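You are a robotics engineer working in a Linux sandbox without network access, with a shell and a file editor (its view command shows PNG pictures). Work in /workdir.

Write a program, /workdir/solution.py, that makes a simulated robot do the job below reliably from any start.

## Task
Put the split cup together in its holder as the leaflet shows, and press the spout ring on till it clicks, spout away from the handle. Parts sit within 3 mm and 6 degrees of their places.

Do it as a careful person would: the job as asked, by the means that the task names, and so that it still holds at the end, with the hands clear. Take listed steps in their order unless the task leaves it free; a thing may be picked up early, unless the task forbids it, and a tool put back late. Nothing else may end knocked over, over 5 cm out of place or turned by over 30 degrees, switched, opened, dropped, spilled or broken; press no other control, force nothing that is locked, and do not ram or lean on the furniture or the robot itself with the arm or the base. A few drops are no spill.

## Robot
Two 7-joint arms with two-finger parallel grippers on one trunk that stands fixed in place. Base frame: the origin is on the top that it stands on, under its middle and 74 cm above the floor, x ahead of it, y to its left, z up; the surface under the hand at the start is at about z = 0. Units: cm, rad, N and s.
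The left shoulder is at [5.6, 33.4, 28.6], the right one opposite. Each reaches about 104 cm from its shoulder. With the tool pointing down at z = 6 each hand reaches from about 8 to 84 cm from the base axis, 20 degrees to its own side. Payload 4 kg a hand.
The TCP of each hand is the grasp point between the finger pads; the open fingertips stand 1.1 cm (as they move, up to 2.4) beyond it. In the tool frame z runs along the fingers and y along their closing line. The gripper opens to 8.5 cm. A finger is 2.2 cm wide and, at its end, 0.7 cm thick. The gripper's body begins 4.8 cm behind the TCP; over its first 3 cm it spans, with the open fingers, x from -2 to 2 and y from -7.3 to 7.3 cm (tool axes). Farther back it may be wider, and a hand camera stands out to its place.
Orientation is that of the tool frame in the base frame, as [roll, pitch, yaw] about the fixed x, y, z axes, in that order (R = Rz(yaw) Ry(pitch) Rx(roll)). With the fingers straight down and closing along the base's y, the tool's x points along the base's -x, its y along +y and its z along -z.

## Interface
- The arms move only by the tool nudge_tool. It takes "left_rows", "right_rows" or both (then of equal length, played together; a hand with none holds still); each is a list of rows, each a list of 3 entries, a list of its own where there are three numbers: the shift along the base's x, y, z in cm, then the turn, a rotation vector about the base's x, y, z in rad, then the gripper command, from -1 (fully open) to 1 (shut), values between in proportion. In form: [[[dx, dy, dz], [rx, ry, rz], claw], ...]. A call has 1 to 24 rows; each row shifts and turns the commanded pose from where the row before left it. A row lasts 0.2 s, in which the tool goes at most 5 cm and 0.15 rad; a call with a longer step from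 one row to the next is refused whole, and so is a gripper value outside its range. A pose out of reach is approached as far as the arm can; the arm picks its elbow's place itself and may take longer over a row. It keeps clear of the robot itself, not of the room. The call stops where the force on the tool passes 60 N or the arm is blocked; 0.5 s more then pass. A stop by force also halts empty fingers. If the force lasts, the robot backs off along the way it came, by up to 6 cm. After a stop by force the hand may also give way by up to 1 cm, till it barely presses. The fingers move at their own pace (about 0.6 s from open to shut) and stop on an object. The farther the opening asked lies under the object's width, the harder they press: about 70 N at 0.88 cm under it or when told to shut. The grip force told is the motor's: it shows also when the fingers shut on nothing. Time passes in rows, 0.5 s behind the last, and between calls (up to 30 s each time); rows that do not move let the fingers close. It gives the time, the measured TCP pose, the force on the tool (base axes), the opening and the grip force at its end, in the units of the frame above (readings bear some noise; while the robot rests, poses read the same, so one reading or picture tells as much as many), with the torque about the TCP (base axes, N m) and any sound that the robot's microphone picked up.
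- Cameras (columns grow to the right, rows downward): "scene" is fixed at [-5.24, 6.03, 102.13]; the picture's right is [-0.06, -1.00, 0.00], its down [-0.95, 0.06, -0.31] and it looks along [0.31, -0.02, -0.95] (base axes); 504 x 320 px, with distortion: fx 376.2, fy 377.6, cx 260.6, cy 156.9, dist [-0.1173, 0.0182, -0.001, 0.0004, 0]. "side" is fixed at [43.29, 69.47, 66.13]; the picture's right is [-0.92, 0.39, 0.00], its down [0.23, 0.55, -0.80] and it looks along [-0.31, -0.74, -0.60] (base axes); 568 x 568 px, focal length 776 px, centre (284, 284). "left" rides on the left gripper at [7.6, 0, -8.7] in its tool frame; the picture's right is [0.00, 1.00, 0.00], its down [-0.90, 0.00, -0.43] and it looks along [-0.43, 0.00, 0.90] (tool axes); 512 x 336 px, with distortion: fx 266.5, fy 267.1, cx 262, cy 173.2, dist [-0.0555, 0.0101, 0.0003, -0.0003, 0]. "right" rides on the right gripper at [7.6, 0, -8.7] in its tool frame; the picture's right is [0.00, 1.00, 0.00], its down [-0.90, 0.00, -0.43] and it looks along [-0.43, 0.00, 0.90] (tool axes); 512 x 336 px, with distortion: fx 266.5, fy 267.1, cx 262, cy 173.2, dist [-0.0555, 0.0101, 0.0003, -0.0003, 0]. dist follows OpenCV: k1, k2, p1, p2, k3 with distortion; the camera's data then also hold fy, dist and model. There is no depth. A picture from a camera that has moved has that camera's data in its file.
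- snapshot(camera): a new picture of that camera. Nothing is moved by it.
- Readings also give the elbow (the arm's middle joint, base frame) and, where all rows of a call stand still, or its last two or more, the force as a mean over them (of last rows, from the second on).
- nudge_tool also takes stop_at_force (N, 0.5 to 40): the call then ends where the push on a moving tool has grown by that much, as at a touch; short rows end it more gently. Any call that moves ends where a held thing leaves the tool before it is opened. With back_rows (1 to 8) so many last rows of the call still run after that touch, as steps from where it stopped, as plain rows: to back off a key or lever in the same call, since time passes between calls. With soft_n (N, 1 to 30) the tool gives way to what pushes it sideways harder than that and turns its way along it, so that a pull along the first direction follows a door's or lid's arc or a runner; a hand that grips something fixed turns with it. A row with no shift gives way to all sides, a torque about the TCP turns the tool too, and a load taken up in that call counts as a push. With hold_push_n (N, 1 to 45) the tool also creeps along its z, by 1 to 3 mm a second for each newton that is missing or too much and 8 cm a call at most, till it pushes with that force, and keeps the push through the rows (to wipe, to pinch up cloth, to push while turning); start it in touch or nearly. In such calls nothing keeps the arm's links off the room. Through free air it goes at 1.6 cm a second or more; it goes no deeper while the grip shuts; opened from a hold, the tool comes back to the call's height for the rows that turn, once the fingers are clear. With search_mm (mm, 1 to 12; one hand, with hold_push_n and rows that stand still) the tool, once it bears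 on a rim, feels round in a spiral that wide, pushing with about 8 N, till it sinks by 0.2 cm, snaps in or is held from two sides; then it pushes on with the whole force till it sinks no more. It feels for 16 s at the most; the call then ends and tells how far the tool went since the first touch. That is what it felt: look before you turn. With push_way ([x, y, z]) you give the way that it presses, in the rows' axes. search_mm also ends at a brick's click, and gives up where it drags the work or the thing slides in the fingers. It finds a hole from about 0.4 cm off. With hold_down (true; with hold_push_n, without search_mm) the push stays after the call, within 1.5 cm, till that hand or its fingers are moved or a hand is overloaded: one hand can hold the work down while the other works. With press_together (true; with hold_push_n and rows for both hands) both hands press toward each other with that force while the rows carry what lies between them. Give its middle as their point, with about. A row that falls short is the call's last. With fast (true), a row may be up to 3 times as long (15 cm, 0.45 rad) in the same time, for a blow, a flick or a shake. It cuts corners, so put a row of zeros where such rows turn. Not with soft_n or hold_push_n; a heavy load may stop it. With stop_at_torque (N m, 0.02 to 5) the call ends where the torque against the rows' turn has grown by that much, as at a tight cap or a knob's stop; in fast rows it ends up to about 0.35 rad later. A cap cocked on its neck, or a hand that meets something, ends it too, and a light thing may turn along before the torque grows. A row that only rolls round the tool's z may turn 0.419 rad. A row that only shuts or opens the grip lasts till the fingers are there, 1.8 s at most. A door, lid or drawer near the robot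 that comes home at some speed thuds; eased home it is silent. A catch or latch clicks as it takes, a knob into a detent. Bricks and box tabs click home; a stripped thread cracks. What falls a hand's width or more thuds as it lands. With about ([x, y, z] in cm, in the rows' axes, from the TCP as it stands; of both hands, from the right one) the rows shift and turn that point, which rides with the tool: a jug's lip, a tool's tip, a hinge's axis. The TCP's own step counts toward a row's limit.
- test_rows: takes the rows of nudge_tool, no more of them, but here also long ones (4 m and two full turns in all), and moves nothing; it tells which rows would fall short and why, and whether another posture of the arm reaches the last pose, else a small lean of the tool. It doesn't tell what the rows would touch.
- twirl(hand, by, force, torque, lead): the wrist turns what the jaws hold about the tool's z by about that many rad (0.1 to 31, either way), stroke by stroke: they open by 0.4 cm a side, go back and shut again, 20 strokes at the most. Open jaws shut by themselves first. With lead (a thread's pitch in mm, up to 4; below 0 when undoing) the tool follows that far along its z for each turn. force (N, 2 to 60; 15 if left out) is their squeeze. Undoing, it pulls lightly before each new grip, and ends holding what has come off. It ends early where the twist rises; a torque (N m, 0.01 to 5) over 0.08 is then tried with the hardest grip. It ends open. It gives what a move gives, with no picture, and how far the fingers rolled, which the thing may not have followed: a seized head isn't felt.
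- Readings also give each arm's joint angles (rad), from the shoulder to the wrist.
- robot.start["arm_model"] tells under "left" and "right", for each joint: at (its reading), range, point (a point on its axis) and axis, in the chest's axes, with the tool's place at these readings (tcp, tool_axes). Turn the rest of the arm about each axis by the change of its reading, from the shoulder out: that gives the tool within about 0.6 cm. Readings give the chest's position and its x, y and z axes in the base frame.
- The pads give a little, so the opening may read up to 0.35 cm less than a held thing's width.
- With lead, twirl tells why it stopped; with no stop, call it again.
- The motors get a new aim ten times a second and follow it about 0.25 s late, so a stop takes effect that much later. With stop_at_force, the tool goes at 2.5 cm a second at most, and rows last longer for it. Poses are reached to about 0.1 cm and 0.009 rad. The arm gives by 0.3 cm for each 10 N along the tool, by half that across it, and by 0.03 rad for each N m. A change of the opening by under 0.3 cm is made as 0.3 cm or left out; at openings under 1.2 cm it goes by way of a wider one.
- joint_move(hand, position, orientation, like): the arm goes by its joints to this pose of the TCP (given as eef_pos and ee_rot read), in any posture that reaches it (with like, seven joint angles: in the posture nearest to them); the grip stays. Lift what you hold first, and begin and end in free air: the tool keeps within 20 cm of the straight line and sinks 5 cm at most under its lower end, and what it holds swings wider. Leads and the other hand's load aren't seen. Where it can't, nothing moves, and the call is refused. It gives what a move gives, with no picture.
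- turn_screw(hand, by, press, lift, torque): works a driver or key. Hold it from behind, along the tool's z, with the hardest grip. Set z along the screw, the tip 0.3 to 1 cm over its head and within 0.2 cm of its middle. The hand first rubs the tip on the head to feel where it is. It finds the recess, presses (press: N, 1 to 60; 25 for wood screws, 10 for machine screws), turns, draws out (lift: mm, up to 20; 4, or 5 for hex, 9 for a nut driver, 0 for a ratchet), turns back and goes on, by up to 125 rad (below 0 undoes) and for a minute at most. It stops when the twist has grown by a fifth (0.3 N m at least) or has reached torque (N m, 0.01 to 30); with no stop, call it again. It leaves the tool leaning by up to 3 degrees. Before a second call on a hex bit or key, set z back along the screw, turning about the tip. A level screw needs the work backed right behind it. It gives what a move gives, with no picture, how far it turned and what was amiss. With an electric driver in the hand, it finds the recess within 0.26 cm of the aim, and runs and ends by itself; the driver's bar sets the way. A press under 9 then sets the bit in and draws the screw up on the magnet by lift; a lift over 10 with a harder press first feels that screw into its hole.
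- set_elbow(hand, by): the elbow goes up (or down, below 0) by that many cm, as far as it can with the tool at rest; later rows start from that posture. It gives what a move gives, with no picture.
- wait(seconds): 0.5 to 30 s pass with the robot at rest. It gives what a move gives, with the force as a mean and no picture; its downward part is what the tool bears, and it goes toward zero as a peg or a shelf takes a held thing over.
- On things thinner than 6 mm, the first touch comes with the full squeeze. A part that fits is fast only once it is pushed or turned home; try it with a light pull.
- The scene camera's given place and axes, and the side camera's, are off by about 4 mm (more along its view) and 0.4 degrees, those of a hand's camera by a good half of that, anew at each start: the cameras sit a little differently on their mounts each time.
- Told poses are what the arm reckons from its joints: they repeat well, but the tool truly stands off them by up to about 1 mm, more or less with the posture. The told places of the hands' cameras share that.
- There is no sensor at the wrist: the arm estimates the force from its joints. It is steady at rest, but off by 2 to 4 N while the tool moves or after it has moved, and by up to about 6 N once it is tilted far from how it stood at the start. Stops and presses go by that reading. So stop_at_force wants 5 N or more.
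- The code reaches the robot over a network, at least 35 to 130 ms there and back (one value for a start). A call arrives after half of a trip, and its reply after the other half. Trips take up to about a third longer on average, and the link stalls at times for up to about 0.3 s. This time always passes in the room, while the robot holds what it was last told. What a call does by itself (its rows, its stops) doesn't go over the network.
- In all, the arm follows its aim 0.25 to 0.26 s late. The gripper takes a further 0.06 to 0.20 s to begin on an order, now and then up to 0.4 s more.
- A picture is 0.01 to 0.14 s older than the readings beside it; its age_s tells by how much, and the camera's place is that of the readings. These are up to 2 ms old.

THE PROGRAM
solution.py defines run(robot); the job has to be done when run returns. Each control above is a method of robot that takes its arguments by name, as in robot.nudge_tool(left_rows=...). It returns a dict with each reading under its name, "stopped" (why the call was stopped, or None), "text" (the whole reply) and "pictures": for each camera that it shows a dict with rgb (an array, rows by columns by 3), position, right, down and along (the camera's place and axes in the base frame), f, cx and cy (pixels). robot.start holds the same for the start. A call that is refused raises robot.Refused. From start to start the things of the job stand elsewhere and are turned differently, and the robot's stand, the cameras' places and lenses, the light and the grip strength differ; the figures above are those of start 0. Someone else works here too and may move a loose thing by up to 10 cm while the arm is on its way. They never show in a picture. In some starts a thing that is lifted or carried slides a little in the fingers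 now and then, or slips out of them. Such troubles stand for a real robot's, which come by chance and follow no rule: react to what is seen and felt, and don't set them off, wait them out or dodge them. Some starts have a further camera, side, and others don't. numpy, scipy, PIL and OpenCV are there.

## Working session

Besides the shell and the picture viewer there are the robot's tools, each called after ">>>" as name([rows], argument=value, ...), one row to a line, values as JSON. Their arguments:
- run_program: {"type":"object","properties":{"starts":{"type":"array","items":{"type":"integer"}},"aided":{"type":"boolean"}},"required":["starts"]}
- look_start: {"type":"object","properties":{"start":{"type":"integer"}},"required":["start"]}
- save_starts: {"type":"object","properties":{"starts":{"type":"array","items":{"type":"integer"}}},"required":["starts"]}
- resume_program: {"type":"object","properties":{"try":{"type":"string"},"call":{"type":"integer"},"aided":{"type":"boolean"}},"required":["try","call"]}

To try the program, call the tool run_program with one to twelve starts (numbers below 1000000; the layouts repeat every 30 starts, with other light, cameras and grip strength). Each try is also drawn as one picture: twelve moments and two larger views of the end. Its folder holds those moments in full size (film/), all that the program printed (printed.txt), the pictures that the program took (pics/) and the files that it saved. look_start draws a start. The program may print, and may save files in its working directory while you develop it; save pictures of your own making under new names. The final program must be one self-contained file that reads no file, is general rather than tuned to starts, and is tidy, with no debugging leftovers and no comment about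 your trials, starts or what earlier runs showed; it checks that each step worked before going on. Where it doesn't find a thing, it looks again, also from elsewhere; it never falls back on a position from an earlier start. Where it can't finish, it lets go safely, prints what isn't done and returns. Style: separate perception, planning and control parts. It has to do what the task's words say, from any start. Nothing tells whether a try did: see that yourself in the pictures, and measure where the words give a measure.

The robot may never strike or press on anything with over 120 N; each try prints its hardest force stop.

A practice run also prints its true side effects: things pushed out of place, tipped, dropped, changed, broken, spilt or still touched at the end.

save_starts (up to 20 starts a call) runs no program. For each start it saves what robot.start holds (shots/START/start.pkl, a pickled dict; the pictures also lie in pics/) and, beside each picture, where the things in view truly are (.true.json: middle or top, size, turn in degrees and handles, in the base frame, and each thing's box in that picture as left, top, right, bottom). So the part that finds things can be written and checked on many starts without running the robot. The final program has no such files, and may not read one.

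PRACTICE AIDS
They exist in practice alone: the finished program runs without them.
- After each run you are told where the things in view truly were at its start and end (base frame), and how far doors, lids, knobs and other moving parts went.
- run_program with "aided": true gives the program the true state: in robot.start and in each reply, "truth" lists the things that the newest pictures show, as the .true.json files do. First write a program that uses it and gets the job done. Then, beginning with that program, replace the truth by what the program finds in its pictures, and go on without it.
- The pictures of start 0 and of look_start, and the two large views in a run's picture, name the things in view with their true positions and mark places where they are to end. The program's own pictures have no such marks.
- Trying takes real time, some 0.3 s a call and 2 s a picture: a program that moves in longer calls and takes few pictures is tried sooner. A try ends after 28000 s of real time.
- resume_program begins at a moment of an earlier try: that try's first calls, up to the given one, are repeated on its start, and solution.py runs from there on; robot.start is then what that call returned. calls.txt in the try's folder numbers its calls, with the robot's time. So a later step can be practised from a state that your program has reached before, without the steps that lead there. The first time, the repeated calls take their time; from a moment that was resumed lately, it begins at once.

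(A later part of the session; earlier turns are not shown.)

>>> run_program(starts=[62,64,71,72,73,78,86,88,89,77,74,83])

```text
start 62: the program ran to its end; ended at 518 s after 324 calls; force stops 0; side effects: none; picture: runs/021_start62/film.png
truly, at the start (base frame, cm): medium divider middle [14.1, 20.1, 5.4], turned -175.0 degrees; narrow divider middle [7.7, 19.5, 5.4], turned -175.0 degrees; wide divider middle [17.2, 20.4, 5.4], turned -175.0 degrees; medium divider middle [20.4, 20.7, 5.4], turned -175.0 degrees; narrow divider middle [10.9, 19.8, 5.4], turned -175.0 degrees; cup handle middle [8.1, 2.0, 2.4], turned 177.0 degrees; spout ring middle [27.3, -11.9, 1.2], turned 39.0 degrees; cup leaflet middle [48.0, 5.1, 13.3], turned -89.0 degrees; split cup middle [20.0, 4.4, 4.6], turned -180.0 degrees; divider rack middle [14.1, 20.1, 1.3], turned -85.0 degrees
truly, at the end (base frame, cm): medium divider middle [21.6, 5.0, 5.8], turned -180.0 degrees; narrow divider middle [23.0, 5.1, 5.8], turned -180.0 degrees; wide divider middle [20.0, 5.0, 5.8], turned -180.0 degrees; medium divider middle [18.5, 4.9, 5.8], turned -180.0 degrees; narrow divider middle [17.1, 5.1, 5.8], turned -180.0 degrees; cup handle middle [20.1, -2.3, 5.2], turned -180.0 degrees; spout ring middle [20.0, 5.8, 9.0], turned -180.0 degrees
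The cup is assembled.

start 64: the program ran to its end; ended at 520 s after 298 calls; force stops 0; side effects: none; picture: runs/021_start64/film.png
truly, at the start (base frame, cm): medium divider middle [26.2, 22.2, 5.4], turned 155.0 degrees; narrow divider middle [20.4, 25.0, 5.4], turned 155.0 degrees; wide divider middle [29.1, 20.9, 5.4], turned 155.0 degrees; medium divider middle [32.0, 19.5, 5.4], turned 155.0 degrees; narrow divider middle [23.3, 23.6, 5.4], turned 155.0 degrees; cup handle middle [9.2, 4.0, 2.4], turned 152.0 degrees; spout ring middle [34.5, -28.1, 1.2], turned -178.0 degrees; cup leaflet middle [48.6, 9.2, 13.3], turned -90.0 degrees; divider rack middle [26.2, 22.2, 1.3], turned -115.0 degrees; split cup middle [20.0, 4.4, 4.6], turned -180.0 degrees
truly, at the end (base frame, cm): medium divider middle [18.6, 5.0, 5.8], turned 0.0 degrees; narrow divider middle [23.0, 5.0, 5.8], turned 0.0 degrees; wide divider middle [20.0, 5.0, 5.8], turned 0.0 degrees; medium divider middle [21.6, 5.0, 5.8], turned 180.0 degrees; narrow divider middle [17.0, 5.0, 5.8], turned 0.0 degrees; cup handle middle [20.0, -2.3, 5.2], turned 180.0 degrees; spout ring middle [20.1, 5.8, 9.0], turned 180.0 degrees; divider rack middle [26.2, 22.2, 1.3], turned -115.0 degrees
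The cup is assembled.

start 71: the program ran to its end; ended at 468 s after 292 calls; force stops 0; side effects: none; picture: runs/021_start71/film.png
truly, at the start (base frame, cm): medium divider middle [26.8, 29.2, 5.4], turned 151.0 degrees; narrow divider middle [21.2, 32.3, 5.4], turned 151.0 degrees; wide divider middle [29.6, 27.6, 5.4], turned 151.0 degrees; medium divider middle [32.4, 26.1, 5.4], turned 151.0 degrees; narrow divider middle [24.0, 30.7, 5.4], turned 151.0 degrees; cup handle middle [4.8, -10.5, 2.4], turned -36.0 degrees; spout ring middle [28.2, -13.1, 1.2], turned -26.0 degrees; cup leaflet middle [49.6, 5.8, 13.3], turned -91.0 degrees; split cup middle [20.0, 4.4, 4.6], turned -180.0 degrees; divider rack middle [26.8, 29.2, 1.3], turned -119.0 degrees
truly, at the end (base frame, cm): medium divider middle [18.6, 5.0, 5.8], turned 179.0 degrees; narrow divider middle [17.0, 5.0, 5.8], turned 179.0 degrees; wide divider middle [20.0, 5.0, 5.8], turned 179.0 degrees; medium divider middle [21.6, 5.0, 5.8], turned 179.0 degrees; narrow divider middle [23.1, 5.0, 5.8], turned -1.0 degrees; cup handle middle [20.0, -2.3, 5.2], turned 179.0 degrees; spout ring middle [20.1, 5.8, 9.0], turned 178.0 degrees; divider rack middle [26.8, 29.2, 1.3], turned -119.0 degrees
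The cup is assembled.

start 72: the program ran to its end; ended at 555 s after 329 calls; force stops 0; side effects: none; picture: runs/021_start72/film.png
truly, at the start (base frame, cm): medium divider middle [22.8, 27.0, 5.4], turned 167.0 degrees; narrow divider middle [16.5, 28.4, 5.4], turned 167.0 degrees; wide divider middle [25.9, 26.3, 5.4], turned 167.0 degrees; medium divider middle [29.0, 25.6, 5.4], turned 167.0 degrees; narrow divider middle [19.7, 27.7, 5.4], turned 167.0 degrees; cup handle middle [19.9, -3.2, 2.4], turned -19.0 degrees; spout ring middle [20.7, -19.6, 1.2], turned -84.0 degrees; split cup middle [30.0, -0.6, 4.6], turned -180.0 degrees; cup leaflet middle [49.7, -10.1, 13.3], turned -94.0 degrees; divider rack middle [22.8, 27.0, 1.3], turned -103.0 degrees
truly, at the end (base frame, cm): medium divider middle [31.4, -0.1, 5.8], turned -180.0 degrees; narrow divider middle [32.9, 0.0, 5.8], turned -180.0 degrees; wide divider middle [30.0, -0.1, 5.8], turned -180.0 degrees; medium divider middle [28.5, -0.1, 5.8], turned 0.0 degrees; narrow divider middle [26.9, -0.1, 5.8], turned -180.0 degrees; cup handle middle [30.0, -7.3, 5.2], turned -180.0 degrees; spout ring middle [29.9, 0.8, 9.0], turned 180.0 degrees; divider rack middle [22.8, 27.0, 1.3], turned -103.0 degrees
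Trouble: the pink divider slipped out of the fingers.
The cup is assembled.

start 73: the program ran to its end; ended at 1383 s after 687 calls; force stops 1, the hardest at 63 N; side effects: none; picture: runs/021_start73/film.png
truly, at the start (base frame, cm): medium divider middle [24.3, 26.4, 5.4], turned 141.0 degrees; narrow divider middle [19.3, 30.5, 5.4], turned 141.0 degrees; wide divider middle [26.7, 24.4, 5.4], turned 141.0 degrees; medium divider middle [29.2, 22.4, 5.4], turned 141.0 degrees; narrow divider middle [21.8, 28.4, 5.4], turned 141.0 degrees; cup handle middle [12.9, 0.7, 2.4], turned 179.0 degrees; spout ring middle [33.7, -22.4, 1.2], turned -2.0 degrees; split cup middle [30.0, 4.4, 4.6], turned -180.0 degrees; cup leaflet middle [50.9, 15.1, 13.3], turned -99.0 degrees; divider rack middle [24.3, 26.4, 1.3], turned -129.0 degrees
truly, at the end (base frame, cm): medium divider middle [32.4, 14.4, 6.7], turned -51.0 degrees; narrow divider middle [33.4, 13.3, 7.1], turned 129.0 degrees; wide divider middle [31.5, 15.5, 6.4], turned -51.0 degrees; medium divider middle [30.6, 16.7, 6.0], turned -51.0 degrees; narrow divider middle [29.6, 17.8, 5.7], turned 129.0 degrees; cup handle middle [37.1, 19.7, 4.5], turned -47.0 degrees; spout ring middle [32.3, 3.9, 3.2], turned 91.0 degrees; divider rack middle [24.3, 26.4, 1.3], turned -130.0 degrees; cup leaflet middle [50.9, 15.1, 13.3], turned -99.0 degrees; split cup middle [31.9, 15.5, 5.2], turned -51.0 degrees
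Trouble: the spout ring slipped out of the fingers.
Trouble: the spout ring slipped out of the fingers.
Trouble: the ring did not click.
Trouble: no spout ring is in sight.
Trouble: no hand can take the spout ring.
Trouble: no hand can take the spout ring.
Trouble: no hand can take the spout ring.
Trouble: no hand can take the spout ring.
Stopped: 8 attempts failed.
Not in place: spout ring.

start 78: the program ran to its end; ended at 464 s after 298 calls; force stops 0; side effects: none; picture: runs/021_start78/film.png
truly, at the start (base frame, cm): medium divider middle [34.3, 30.1, 5.4], turned -156.0 degrees; narrow divider middle [28.5, 27.5, 5.4], turned -156.0 degrees; wide divider middle [37.3, 31.4, 5.4], turned -156.0 degrees; medium divider middle [40.2, 32.7, 5.4], turned -156.0 degrees; narrow divider middle [31.4, 28.8, 5.4], turned -156.0 degrees; cup handle middle [40.4, 2.4, 2.4], turned 163.0 degrees; spout ring middle [28.8, -27.3, 1.2], turned -40.0 degrees; split cup middle [30.0, 9.4, 4.6], turned -180.0 degrees; cup leaflet middle [57.7, -3.9, 13.3], turned -96.0 degrees; divider rack middle [34.3, 30.1, 1.3], turned -66.0 degrees
truly, at the end (base frame, cm): medium divider middle [31.5, 9.9, 5.8], turned 180.0 degrees; narrow divider middle [33.0, 10.0, 5.8], turned 180.0 degrees; wide divider middle [30.0, 10.0, 5.8], turned 180.0 degrees; medium divider middle [28.5, 9.9, 5.8], turned 180.0 degrees; narrow divider middle [27.0, 9.9, 5.8], turned 180.0 degrees; cup handle middle [30.0, 2.7, 5.2], turned 180.0 degrees; spout ring middle [30.0, 10.8, 9.0], turned 179.0 degrees; divider rack middle [34.3, 30.1, 1.3], turned -66.0 degrees
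The cup is assembled.

start 86: the program ran to its end; ended at 484 s after 297 calls; force stops 0; side effects: none; picture: runs/021_start86/film.png
truly, at the start (base frame, cm): medium divider middle [9.2, 14.7, 5.4], turned 172.0 degrees; narrow divider middle [2.9, 15.5, 5.4], turned 172.0 degrees; wide divider middle [12.4, 14.2, 5.4], turned 172.0 degrees; medium divider middle [15.6, 13.8, 5.4], turned 172.0 degrees; narrow divider middle [6.0, 15.1, 5.4], turned 172.0 degrees; cup handle middle [22.7, -12.9, 2.4], turned 88.0 degrees; spout ring middle [27.8, -29.2, 1.2], turned -73.0 degrees; cup leaflet middle [41.0, 6.7, 13.3], turned -79.0 degrees; split cup middle [15.0, -0.6, 4.6], turned -180.0 degrees
truly, at the end (base frame, cm): medium divider middle [16.5, 0.0, 5.8], turned 0.0 degrees; narrow divider middle [18.1, -0.1, 5.8], turned 0.0 degrees; wide divider middle [15.0, 0.0, 5.8], turned 0.0 degrees; medium divider middle [13.5, 0.0, 5.8], turned 0.0 degrees; narrow divider middle [12.0, -0.1, 5.8], turned 0.0 degrees; cup handle middle [15.0, -7.3, 5.2], turned 180.0 degrees; spout ring middle [15.0, 0.8, 9.0], turned 180.0 degrees
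The cup is assembled.

start 88: the program ran to its end; ended at 446 s after 284 calls; force stops 0; side effects: none; picture: runs/021_start88/film.png
truly, at the start (base frame, cm): medium divider middle [21.7, 18.0, 5.4], turned -168.0 degrees; narrow divider middle [15.4, 16.7, 5.4], turned -168.0 degrees; wide divider middle [24.8, 18.7, 5.4], turned -168.0 degrees; medium divider middle [27.9, 19.3, 5.4], turned -168.0 degrees; narrow divider middle [18.5, 17.4, 5.4], turned -168.0 degrees; cup handle middle [3.0, -19.4, 2.4], turned 144.0 degrees; spout ring middle [26.2, -20.9, 1.2], turned -124.0 degrees; cup leaflet middle [48.4, 7.3, 13.3], turned -85.0 degrees; split cup middle [20.0, -0.6, 4.6], turned -180.0 degrees; divider rack middle [21.7, 18.0, 1.3], turned -78.0 degrees
truly, at the end (base frame, cm): medium divider middle [21.5, 0.0, 5.8], turned -180.0 degrees; narrow divider middle [23.0, -0.1, 5.8], turned -180.0 degrees; wide divider middle [20.0, 0.0, 5.8], turned -180.0 degrees; medium divider middle [18.5, -0.1, 5.8], turned -180.0 degrees; narrow divider middle [17.0, -0.1, 5.8], turned -180.0 degrees; cup handle middle [20.0, -7.3, 5.2], turned -180.0 degrees; spout ring middle [20.0, 0.8, 9.0], turned -180.0 degrees
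The cup is assembled.

start 89: the program ran to its end; ended at 435 s after 285 calls; force stops 0; side effects: none; picture: runs/021_start89/film.png
truly, at the start (base frame, cm): medium divider middle [28.2, 18.3, 5.4], turned -158.0 degrees; narrow divider middle [22.3, 15.9, 5.4], turned -158.0 degrees; wide divider middle [31.2, 19.4, 5.4], turned -158.0 degrees; medium divider middle [34.2, 20.6, 5.4], turned -158.0 degrees; narrow divider middle [25.2, 17.1, 5.4], turned -158.0 degrees; cup handle middle [23.0, -31.5, 2.4], turned -90.0 degrees; spout ring middle [41.8, -20.7, 1.2], turned -178.0 degrees; split cup middle [35.0, -5.6, 4.6], turned -180.0 degrees; cup leaflet middle [65.5, -1.1, 13.3], turned -91.0 degrees; divider rack middle [28.2, 18.3, 1.3], turned -68.0 degrees
truly, at the end (base frame, cm): medium divider middle [33.5, -5.0, 5.8], turned 180.0 degrees; narrow divider middle [38.0, -5.0, 5.8], turned 180.0 degrees; wide divider middle [35.0, -5.0, 5.8], turned 180.0 degrees; medium divider middle [36.5, -4.9, 5.8], turned 180.0 degrees; narrow divider middle [32.0, -4.9, 5.8], turned 180.0 degrees; cup handle middle [34.9, -12.3, 5.2], turned 180.0 degrees; spout ring middle [35.0, -4.2, 9.0], turned -180.0 degrees; divider rack middle [28.2, 18.3, 1.3], turned -68.0 degrees
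The cup is assembled.

start 77: the program ran to its end; ended at 451 s after 278 calls; force stops 0; side effects: none; picture: runs/021_start77/film.png
truly, at the start (base frame, cm): medium divider middle [23.9, 23.3, 5.4], turned -156.0 degrees; narrow divider middle [18.1, 20.6, 5.4], turned -156.0 degrees; wide divider middle [26.8, 24.6, 5.4], turned -156.0 degrees; medium divider middle [29.8, 25.9, 5.4], turned -156.0 degrees; narrow divider middle [21.0, 22.0, 5.4], turned -156.0 degrees; cup handle middle [27.6, -21.9, 2.4], turned 117.0 degrees; spout ring middle [34.0, -35.8, 1.2], turned -81.0 degrees; cup leaflet middle [55.0, -4.2, 13.3], turned -90.0 degrees; split cup middle [25.0, -5.6, 4.6], turned -180.0 degrees; divider rack middle [23.9, 23.3, 1.3], turned -66.0 degrees
truly, at the end (base frame, cm): medium divider middle [26.5, -4.9, 5.8], turned -180.0 degrees; narrow divider middle [28.0, -4.9, 5.8], turned -180.0 degrees; wide divider middle [25.1, -4.9, 5.8], turned -180.0 degrees; medium divider middle [23.6, -4.9, 5.8], turned 180.0 degrees; narrow divider middle [22.1, -5.0, 5.8], turned 180.0 degrees; cup handle middle [25.1, -12.2, 5.2], turned -180.0 degrees; spout ring middle [25.1, -4.1, 9.0], turned -180.0 degrees; divider rack middle [23.9, 23.3, 1.3], turned -66.0 degrees
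The cup is assembled.

start 74: the program ran to its end; ended at 554 s after 325 calls; force stops 0; side effects: none; picture: runs/021_start74/film.png
truly, at the start (base frame, cm): medium divider middle [28.3, 12.3, 5.4], turned 151.0 degrees; narrow divider middle [22.7, 15.5, 5.4], turned 151.0 degrees; wide divider middle [31.1, 10.8, 5.4], turned 151.0 degrees; medium divider middle [33.9, 9.2, 5.4], turned 151.0 degrees; narrow divider middle [25.5, 13.9, 5.4], turned 151.0 degrees; cup handle middle [46.4, -14.2, 2.4], turned 34.0 degrees; spout ring middle [16.0, -12.0, 1.2], turned -179.0 degrees; split cup middle [35.0, -5.6, 4.6], turned -180.0 degrees; cup leaflet middle [64.7, -5.2, 13.3], turned -87.0 degrees; divider rack middle [28.3, 12.3, 1.3], turned -119.0 degrees
truly, at the end (base frame, cm): medium divider middle [33.6, -5.0, 5.8], turned 180.0 degrees; narrow divider middle [38.0, -5.0, 5.8], turned 180.0 degrees; wide divider middle [35.1, -5.0, 5.8], turned -180.0 degrees; medium divider middle [36.6, -5.0, 5.8], turned 180.0 degrees; narrow divider middle [32.1, -5.0, 5.8], turned 180.0 degrees; cup handle middle [35.0, -12.3, 5.2], turned 180.0 degrees; spout ring middle [35.1, -4.2, 9.0], turned -179.0 degrees
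Trouble: the spout ring is not where it was.
The cup is assembled.

start 83: the program ran to its end; ended at 740 s after 433 calls; force stops 1, the hardest at 60 N; side effects: none; picture: runs/021_start83/film.png
truly, at the start (base frame, cm): medium divider middle [29.6, 23.4, 5.4], turned -180.0 degrees; narrow divider middle [23.2, 23.3, 5.4], turned -180.0 degrees; wide divider middle [32.8, 23.4, 5.4], turned -180.0 degrees; medium divider middle [36.0, 23.4, 5.4], turned -180.0 degrees; narrow divider middle [26.4, 23.4, 5.4], turned -180.0 degrees; cup handle middle [8.4, -16.0, 2.4], turned -72.0 degrees; spout ring middle [29.5, -21.0, 1.2], turned -149.0 degrees; cup leaflet middle [51.7, -0.1, 13.3], turned -95.0 degrees; split cup middle [25.0, 4.4, 4.6], turned -180.0 degrees; divider rack middle [29.6, 23.4, 1.3], turned -90.0 degrees
truly, at the end (base frame, cm): medium divider middle [23.5, 5.0, 5.8], turned -180.0 degrees; narrow divider middle [21.9, 5.0, 5.8], turned -180.0 degrees; wide divider middle [24.9, 5.0, 5.8], turned 180.0 degrees; medium divider middle [26.4, 5.0, 5.8], turned 180.0 degrees; narrow divider middle [27.9, 5.0, 5.8], turned 0.0 degrees; cup handle middle [24.9, -2.3, 5.2], turned -180.0 degrees; spout ring middle [25.0, 5.8, 9.0], turned 179.0 degrees; divider rack middle [29.6, 23.4, 1.3], turned -90.0 degrees
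Trouble: the spout ring is not where it was.
Trouble: the ring did not click.
The cup is assembled.
```

```bash
cd /workdir; n=$(grep -n "PLAN.*spout" runs/021_start73/log.txt | head -1 | cut -d: -f1); tail -n +$n runs/021_start73/log.txt | sed -E 's/ T\[[^]]*\]//; s/ q\[[^]]*\] e\[[^]]*\]//' | grep -v snapshot | cut -c1-260 | head -120
```

```text
PLAN left 0.11 spout ring [ 33.82 -21.56   0.04   0.01   0.01  -1.7 ] grip 0.4 2.2 0.0 tilt 0.0 0.0 to [30.1  5.9  9.3]
   #257 t413.3 left n1 d[0. 0. 0.] g0.48  -> [34.99, 42.02, 38.02] [3.138, 0.002, 0.002] F[2.0, -2.1, 0.0] w2.2 
   #259 t419.0 left n24 d[ -0.99 -56.76   0.  ] g0.48  -> [33.99, -14.87, 37.97] [-3.14, 0.002, -3.046] F[1.3, 0.4, 1.7] w2.2 
   #260 t421.2 left n8 d[ -0.04  -2.37 -24.28] g0.48  -> [34.05, -17.22, 13.78] [3.14, 0.004, 3.116] F[1.4, 0.1, 0.4] w2.2 
SPOUT 0.93 at 0.0 here 0.93
FOLLOW spout ring [0.89] [ 33.83 -21.42  -0.01   0.02   0.03  -1.66] was [ 33.82 -21.56   0.04   0.01   0.01  -1.7 ]
   #262 t424.9 left n7 d[ 0.01  0.14 -6.55] g0.48 {'stop_at_force': 12} -> [33.95, -17.1, 7.1] [-3.142, 0.002, 3.116] F[1.8, -1.6, 2.7] w2.2 
SPOUT 0.89 at 2.0 here 0.87
FOLLOW spout ring [0.81] [ 33.88 -21.45   0.01   0.03   0.04  -1.99] was [ 33.83 -21.42  -0.01   0.02   0.03  -1.66]
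   #264 t427.3 left n4 d[ 0.07 -0.03 -3.48] g0.48 {'stop_at_force': 12} -> [34.02, -17.07, 3.64] [3.14, 0.001, 3.106] F[1.1, 0.7, 1.5] w2.2 
   #265 t428.1 left n1 d[0.01 0.07 0.05] g0.48  -> [34.02, -17.07, 3.72] [3.14, 0.001, 3.106] F[1.1, 0.6, 1.5] w2.2 
   #266 t429.0 left n1 d[ 0.01  0.07 -0.01] g0.48  -> [34.11, -16.97, 3.69] [3.14, 0.001, 3.106] F[0.9, -0.1, 1.0] w2.2 
   #267 t430.2 left n1 d[0. 0. 0.] g1.00  -> [34.11, -16.97, 3.68] [3.14, 0.001, 3.106] F[1.1, -0.1, 1.1] w0.43 
GRIP [-0.07  0.01  0.02 -0.06 -0.1   0.05] 0.43 [ 1.1 -0.1  1.1]
   #268 t432.4 left n13 d[ 0.  0. 10.] g1.00  -> [34.08, -17.0, 10.33] [-3.142, 0.001, 3.106] F[-0.6, -0.2, -2.3] w0.0 ['stopped in row 9 (left hand): the held thing left the tool; the commanded pose is now the measured one']
TROUBLE the spout ring slipped out of the fingers
   #269 t435.7 left n13 d[ 0.  0. 10.] g1.00  -> [34.08, -17.01, 20.36] [-3.142, 0.001, 3.106] F[-0.8, -0.5, -0.7] w0.0 
   #271 t441.3 left n24 d[ 0.7  24.09 17.67] g1.00  -> [34.9, 7.18, 38.03] [3.138, -0.003, -0.759] F[0.7, -2.0, 0.2] w0.0 
   #272 t443.1 left n6 d[0.22 7.61 0.  ] g1.00  -> [35.11, 14.78, 37.95] [3.14, 0.003, 0.0] F[-0.3, -0.4, 0.3] w0.0 
   #273 t446.5 left JOINTMOVE -> [35.03, 42.03, 37.98] [3.141, 0.0, 0.0] []
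   #274 t447.9 right n1 d[0. 0. 0.] g-1.00  -> [34.96, -41.97, 37.97] [3.14, 0.004, -0.002] F[-0.4, 1.1, -1.2] w8.53 
   #276 t451.5 right n14 d[-8.96  9.98  0.02] g-1.00  -> [25.96, -31.95, 38.0] [-3.14, -0.002, -1.571] F[0.9, 0.3, -1.3] w8.53 
   #279 t455.8 right n13 d[12. 24.  0.] g-1.00  -> [37.94, -7.96, 38.09] [3.14, -0.199, 0.003] F[0.0, 0.6, -1.4] w8.53 
   #282 t457.1 right n2 d[-3.  -6.7  0. ] g-1.00  -> [34.96, -14.75, 38.07] [-3.141, -0.001, 0.007] F[1.2, 0.9, -0.3] w8.53 
   #283 t461.3 right JOINTMOVE -> [35.0, -42.02, 38.02] [3.138, -0.002, 0.0] []
   #284 t462.7 left n1 d[0. 0. 0.] g-1.00  -> [35.03, 42.02, 37.97] [3.141, 0.002, -0.002] F[1.1, -1.9, 1.1] w8.53 
   #286 t466.3 left n14 d[ -9.03 -14.03   0.02] g-1.00  -> [26.0, 27.94, 38.01] [3.138, 0.0, 1.574] F[2.1, 2.0, -1.1] w8.53 
   #289 t469.8 left n13 d[ -2. -20.   0.] g-1.00  -> [24.03, 7.89, 38.03] [-3.138, 0.0, -0.011] F[-0.4, 1.6, 1.3] w8.53 
LOOKS 4 of 4
TRACES spout ring [[33.7, -19.6, 2.0], [30.2, -15.8, 2.0]]
   #293 t476.4 left n24 d[  1.62 -26.46   0.  ] g-1.00  -> [25.67, -18.49, 37.94] [-3.142, -0.004, -3.014] F[0.9, -0.7, 1.7] w8.53 
   #294 t478.0 left n5 d[  0.07  -1.1  -16.  ] g-1.00  -> [25.82, -19.52, 21.98] [-3.14, -0.002, -3.14] F[1.3, 0.6, 1.2] w8.53 
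   #297 t483.7 left n24 d[ 7.45 27.41 16.  ] g-1.00  -> [33.22, 7.82, 38.06] [-3.141, -0.001, -0.62] F[0.7, -1.3, 0.1] w8.53 
   #298 t485.4 left n5 d[1.86 6.85 0.  ] g-1.00  -> [35.06, 14.75, 38.0] [3.138, -0.004, 0.009] F[-0.8, -0.4, 1.7] w8.53 
   #299 t488.8 left JOINTMOVE -> [34.93, 42.01, 38.01] [-3.14, 0.004, 0.0] []
   #301 t492.4 right n14 d[  2.72  15.55 -16.02] g-1.00  -> [37.69, -26.41, 21.94] [-3.138, 0.005, -1.038] F[-0.5, 0.2, 0.3] w8.53 
   #304 t496.7 right n17 d[-0.12 13.88  0.  ] g-1.00  -> [37.56, -12.42, 22.0] [-3.138, 0.004, 1.049] F[-0.7, 1.1, -1.6] w8.53 
LOOKS 3 of 3
FALLEN spout ring [709, 485, 535, 465, 459, 488, 431, 702]
SPOUT 6.61 at 0.0 here 6.61
FOUND spout ring 0.76 [ 33.54 -19.52   0.1    0.     0.     6.2 ] flat
SCENE [('yellow divider', array([30.09,  5.04, -0.03])), ('pink divider', array([31.59,  5.04, -0.03])), ('pink divider', array([28.59,  5.04, -0.03])), ('blue divider', array([27.09,  5.05, -0.03])), ('blue divider', array([33.09,  5.04, -0.03])), ('handle', 
   #307 t513.7 right n13 d[-2.6  -2.11 16.  ] g-1.00  -> [34.9, -14.56, 37.98] [-3.138, 0.0, 0.0] F[1.1, 0.2, -0.6] w8.53 
   #308 t517.2 right JOINTMOVE -> [34.96, -41.98, 37.97] [3.14, 0.002, 0.0] []
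PLAN left 0.12 spout ring [ 33.54 -19.52   0.1    0.     0.     6.2 ] grip 0.4 2.2 0.0 tilt 0.0 0.0 to [30.1  5.9  9.3]
   #311 t518.9 left n1 d[0. 0. 0.] g0.48  -> [34.96, 41.98, 38.01] [-3.14, 0.003, 0.0] F[0.4, -2.3, 0.6] w2.23 
   #313 t524.5 left n24 d[ -3.57 -57.61 -10.38] g0.48  -> [31.41, -15.54, 27.58] [-3.142, 0.0, -2.634] F[1.9, -0.7, 0.5] w2.23 
   #314 t526.0 left n4 d[  0.     0.   -13.84] g0.48  -> [31.4, -15.57, 13.84] [-3.142, 0.0, -2.634] F[0.7, 0.6, 2.9] w2.23 
SPOUT 0.91 at 0.0 here 0.91
FOLLOW spout ring [0.89] [ 33.59 -19.38   0.03   0.     0.02   6.78] was [ 33.54 -19.52   0.1    0.     0.     6.2 ]
   #316 t529.6 left n7 d[ 0.01  0.11 -6.57] g0.48 {'stop_at_force': 12} -> [31.46, -15.33, 7.16] [3.138, -0.007, -2.625] F[0.6, 0.1, 1.4] w2.23 
SPOUT 0.88 at 2.0 here 0.86
FOLLOW spout ring [0.83] [ 33.65 -19.39   0.02   0.01   0.04   6.56] was [ 33.59 -19.38   0.03   0.     0.02   6.78]
   #318 t532.1 left n4 d[ 0.07  0.   -3.51] g0.48 {'stop_at_force': 12} -> [31.45, -15.43, 3.67] [3.138, -0.009, -2.625] F[0.6, 0.5, 2.3] w2.23 
   #319 t533.3 left n1 d[0. 0. 0.] g1.00  -> [31.46, -15.41, 3.64] [3.138, -0.007, -2.634] F[0.5, 0.7, 2.0] w0.43 
GRIP [-0.05  0.07  0.08 -0.18  0.36  0.4 ] 0.43 [0.5 0.7 2. ]
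   #320 t535.7 left n13 d[ 0.  0. 10.] g1.00  -> [31.52, -15.42, 11.12] [3.14, -0.009, -2.632] F[0.1, -0.5, -0.4] w0.0 ['stopped in row 10 (left hand): the held thing left the tool; the commanded pose is now the measured one']
TROUBLE the spout ring slipped out of the fingers
   #321 t539.0 left n13 d[ 0.  0. 10.] g1.00  -> [31.53, -15.41, 21.14] [3.138, -0.009, -2.634] F[0.0, -0.5, -0.7] w0.0 
   #323 t544.5 left n24 d[ 3.15 27.25 16.88] g1.00  -> [34.73, 11.8, 38.02] [3.14, -0.005, -0.242] F[1.5, -1.6, 0.4] w0.0 
   #324 t545.5 left n2 d[0.33 2.87 0.  ] g1.00  -> [35.12, 14.65, 38.07] [3.138, 0.0, 0.005] F[-0.1, -2.8, 0.7] w0.0 
   #325 t549.0 left JOINTMOVE -> [35.0, 42.02, 37.98] [-3.141, 0.0, 0.002] []
   #327 t552.5 right n14 d[-8.96  9.98  0.03] g-1.00  -> [25.98, -31.93, 37.97] [3.141, 0.002, -1.571] F[0.2, 0.1, -1.0] w8.53 
   #330 t556.1 right n13 d[12. 24.  0.] g-1.00  -> [37.94, -7.88, 38.02] [3.138, -0.199, 0.009] F[0.3, 0.9, -1.1] w8.53 
   #333 t557.4 right n2 d[-3.  -6.7  0. ] g-1.00  -> [35.06, -14.67, 38.01] [-3.138, -0.002, -0.001] F[0.7, -0.5, -1.5] w8.53 
   #334 t561.2 right JOINTMOVE -> [35.01, -41.98, 37.97] [3.138, 0.004, -0.002] []
   #335 t562.6 left n1 d[0. 0. 0.] g-1.00  -> [35.03, 41.97, 37.98] [-3.14, 0.0, 0.002] F[0.1, -1.3, 1.0] w8.53 
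   #337 t566.2 left n14 d[ -9.   -14.02   0.02] g-1.00  -> [26.02, 27.98, 37.98] [3.138, -0.005, 1.567] F[1.6, -0.2, -0.2] w8.53 
   #340 t569.9 left n13 d[ -2. -20.   0.] g-1.00  -> [24.06, 7.93, 38.02] [3.14, 0.002, -0.012] F[0.8, 0.9, 0.5] w8.53 
LOOKS 4 of 4
TRACES spout ring [[33.3, -16.8, 2.0], [29.5, -12.9, 2.0]]
   #344 t576.6 left n24 d[  1.27 -23.81   0.  ] g-1.00  -> [25.28, -15.83, 38.04] [-3.14, 0.0, -3.012] F[-0.3, 1.1, 1.3] w8.53 
   #345 t578.2 left n5 d[  0.05  -0.99 -16.  ] g-1.00  -> [25.35, -16.8, 21.93] [3.14, 0.0, 3.136] F[-0.7, -1.4, 3.1] w8.53 
   #348 t583.9 left n24 d[ 7.74 25.2  16.  ] g-1.00  -> [33.1, 8.42, 38.02] [3.14, -0.007, -0.628] F[0.6, -1.7, 1.1] w8.53 
   #349 t585.5 left n5 d[1.94 6.3  0.  ] g-1.00  -> [35.03, 14.71, 38.03] [3.138, 0.002, -0.002] F[0.7, -2.2, 1.0] w8.53 
   #350 t589.1 left JOINTMOVE -> [35.01, 42.02, 38.0] [-3.142, 0.0, 0.0] []
   #352 t592.3 right n12 d[  2.35  18.28 -15.97] g-1.00  -> [37.35, -23.66, 21.99] [-3.141, -0.005, -1.04] F[-0.4, 0.9, 0.3] w8.53 
   #355 t596.6 right n17 d[-0.12 13.88  0.  ] g-1.00  -> [37.11, -9.76, 21.98] [-3.138, -0.003, 1.065] F[0.2, -1.3, 0.6] w8.53 
LOOKS 3 of 3
FALLEN spout ring [672, 665, 684, 426, 440, 411, 412, 410]
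SPOUT 6.56 at 0.0 here 6.56
FOUND spout ring 0.74 [ 33.32 -16.49   0.09   0.    -0.    -3.35] flat
SCENE [('yellow divider', array([30.09,  5.04, -0.03])), ('pink divider', array([31.59,  5.04, -0.03])), ('pink divider', array([28.59,  5.04, -0.03])), ('blue divider', array([27.09,  5.05, -0.03])), ('blue divider', array([33.09,  5.04, -0.03])), ('handle', 
   #358 t613.5 right n13 d[-2.24 -4.88 16.  ] g-1.00  -> [34.9, -14.7, 38.05] [-3.134, -0.009, -0.004] F[0.1, 1.0, -1.5] w8.53 
   #359 t617.1 right JOINTMOVE -> [34.98, -42.01, 38.02] [3.138, 0.0, 0.0] []
PLAN left 0.11 spout ring [ 33.32 -16.49   0.09   0.    -0.    -3.35] grip 0.4 2.2 0.0 tilt 0.0 0.0 to [30.1  5.9  9.3]
   #362 t618.8 left n1 d[0. 0. 0.] g0.48  -> [35.01, 41.98, 38.01] [-3.142, 0.002, 0.0] F[0.3, -0.9, 1.2] w2.23 
   #364 t624.5 left n24 d[ -1.37 -51.88   0.  ] g0.48  -> [33.53, -9.88, 37.91] [3.14, -0.002, -3.072] F[0.4, 0.5, 1.1] w2.23 
   #365 t626.9 left n8 d[ -0.06  -2.16 -24.22] g0.48  -> [33.52, -11.98, 13.78] [3.141, -0.002, 3.082] F[-1.1, -0.8, 1.4] w2.23 
SPOUT 0.91 at 0.0 here 0.91
FOLLOW spout ring [0.89] [ 33.36 -16.4    0.02   0.01   0.02  -2.94] was [ 33.32 -16.49   0.09   0.    -0.    -3.35]
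   #367 t630.6 left n7 d[ 0.01  0.09 -6.57] g0.48 {'stop_at_force': 12} -> [33.48, -11.92, 7.2] [3.141, -0.002, 3.091] F[0.1, 0.4, 2.8] w2.23 
SPOUT 0.9 at 2.0 here 0.88
FOLLOW spout ring [0.83] [ 33.42 -16.39   0.04   0.03   0.03  -3.09] was [ 33.36 -16.4    0.02   0.01   0.02  -2.94]
   #369 t633.0 left n4 d[ 0.07  0.   -3.48] g0.48 {'stop_at_force': 12} -> [33.53, -11.91, 3.66] [3.141, -0.002, 3.091] F[0.6, 0.1, 3.5] w2.23 
   #370 t633.9 left n1 d[ 0.1  -0.01  0.06] g0.48  -> [33.67, -11.91, 3.82] [3.141, -0.002, 3.091] F[0.3, -0.4, 2.9] w2.23 
   #371 t635.1 left n1 d[0. 0. 0.] g1.00  -> [33.68, -11.94, 3.79] [3.141, -0.002, 3.091] F[0.7, -0.4, 3.2] w0.43 
GRIP [-0.02 -0.02 -0.06 -0.01  0.09 -0.2 ] 0.43 [ 0.7 -0.4  3.2]
   #372 t638.4 left n13 d[ 0.  0. 10.] g1.00  -> [33.71, -11.93, 13.83] [3.141, -0.002, 3.091] F[1.2, -0.5, -1.6] w0.43 
   #374 t644.0 left n24 d[-3.42 11.59  2.56] g1.00  -> [30.22, -0.44, 16.32] [3.14, 0.002, -0.264] F[1.9, -2.0, 0.8] w0.43 
   #375 t645.0 left n2 d[-0.3   1.01  0.  ] g1.00  -> [29.96, 0.59, 16.31] [3.138, 0.002, -0.007] F[0.3, 0.4, -0.5] w0.43 
AIM [  -0.15   -0.12   12.54    0.58   -0.13 -177.84] x [ 0.007 -0.003 -0.029  0.     0.     0.001  0.116  0.048 -0.055  0.002  0.01  -0.049] [0.93 0.32 0.66] [90 25 90] 0 -0.25
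   #377 t648.5 left n2 d[-0.08  0.05 -2.98] g1.00  -> [29.87, 0.6, 13.32] [3.138, 0.012, -0.049] F[-0.3, -1.1, 2.0] w0.43 
AIM [ -0.05  -0.13   9.61   0.05   0.68 179.95] x [ 0.012 -0.019  0.013  0.    -0.     0.001  0.055  0.016 -0.137 -0.007  0.003 -0.003] [0.98 0.   0.68] [91  0 92] 0 -0.25
   #379 t652.0 left n2 d[-0.05 -0.01 -0.79] g1.00 {'stop_at_force': 8} -> [29.84, 0.6, 12.57] [-3.136, 0.012, -0.049] F[0.7, -0.5, 2.0] w0.43 
AIM [  -0.1    -0.14    8.85   -0.11   -0.36 -179.93] x [-0.015 -0.     0.014  0.    -0.     0.    -0.039  0.016  0.031 -0.006 -0.001 -0.002] [0.99 0.   0.69] [89  0 92] 0 -0.25
   #381 t655.4 left n1 d[0.08 0.11 0.  ] g1.00  -> [29.9, 0.71, 12.53] [-3.136, 0.012, -0.049] F[-0.2, -1.0, 1.3] w0.43 
   #382 t656.2 left n1 d[0.03 0.02 0.04] g1.00  -> [29.91, 0.73, 12.66] [-3.136, 0.012, -0.049] F[-0.2, -1.0, 0.8] w0.43 
OFF [  -0.03   -0.01    8.94   -0.11   -0.36 -179.93]
   #383 t658.6 left n9 d[ 0.  0. -1.] g1.00 {'stop_at_force': 8} -> [29.94, 0.71, 11.71] [-3.134, 0.009, -0.049] F[0.5, -1.0, 3.6] w0.43 
ENTRY spout ring (0, 0) 7.98 in
DOWN [   0.02   -0.02    8.      0.17   -0.19 -179.94]
   #384 t659.8 left n1 d[0. 0. 0.] g0.66  -> [29.94, 0.72, 11.56] [-3.134, 0.01, -0.049] F[0.3, -0.9, 1.9] w1.39 
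   #385 t661.3 left n4 d[ 0.07 -0.03  6.  ] g0.66  -> [29.96, 0.74, 17.63] [-3.134, 0.009, -0.049] F[0.4, -0.3, -1.4] w1.39 
   #386 t662.7 left n1 d[0. 0. 0.] g-1.00  -> [29.97, 0.73, 17.61] [-3.134, 0.01, -0.049] F[0.5, -0.4, -1.3] w8.53 
   #388 t665.5 left n10 d[ 4.04 -1.85  4.39] g-1.00  -> [34.04, -1.12, 22.04] [3.142, 0.002, -1.052] F[0.0, -0.4, 0.0] w8.53 
   #391 t669.8 left n17 d[-0.12 13.88  0.  ] g-1.00  -> [33.85, 12.77, 22.01] [3.138, 0.002, 1.06] F[0.2, -1.5, 0.9] w8.53 
   #394 t673.3 left n13 d[ 0.99  1.86 16.  ] g-1.00  -> [34.79, 14.73, 37.98] [3.14, 0.005, -0.009] F[1.1, -1.2, 0.0] w8.53 
   #395 t676.5 left JOINTMOVE -> [34.98, 42.02, 38.0] [-3.141, -0.004, 0.002] []
   #397 t682.1 right n24 d[-12.38  45.96   0.  ] g-1.00  -> [22.55, 3.89, 38.0] [-3.138, -0.003, 3.021] F[0.6, -0.1, -1.0] w8.53 
```

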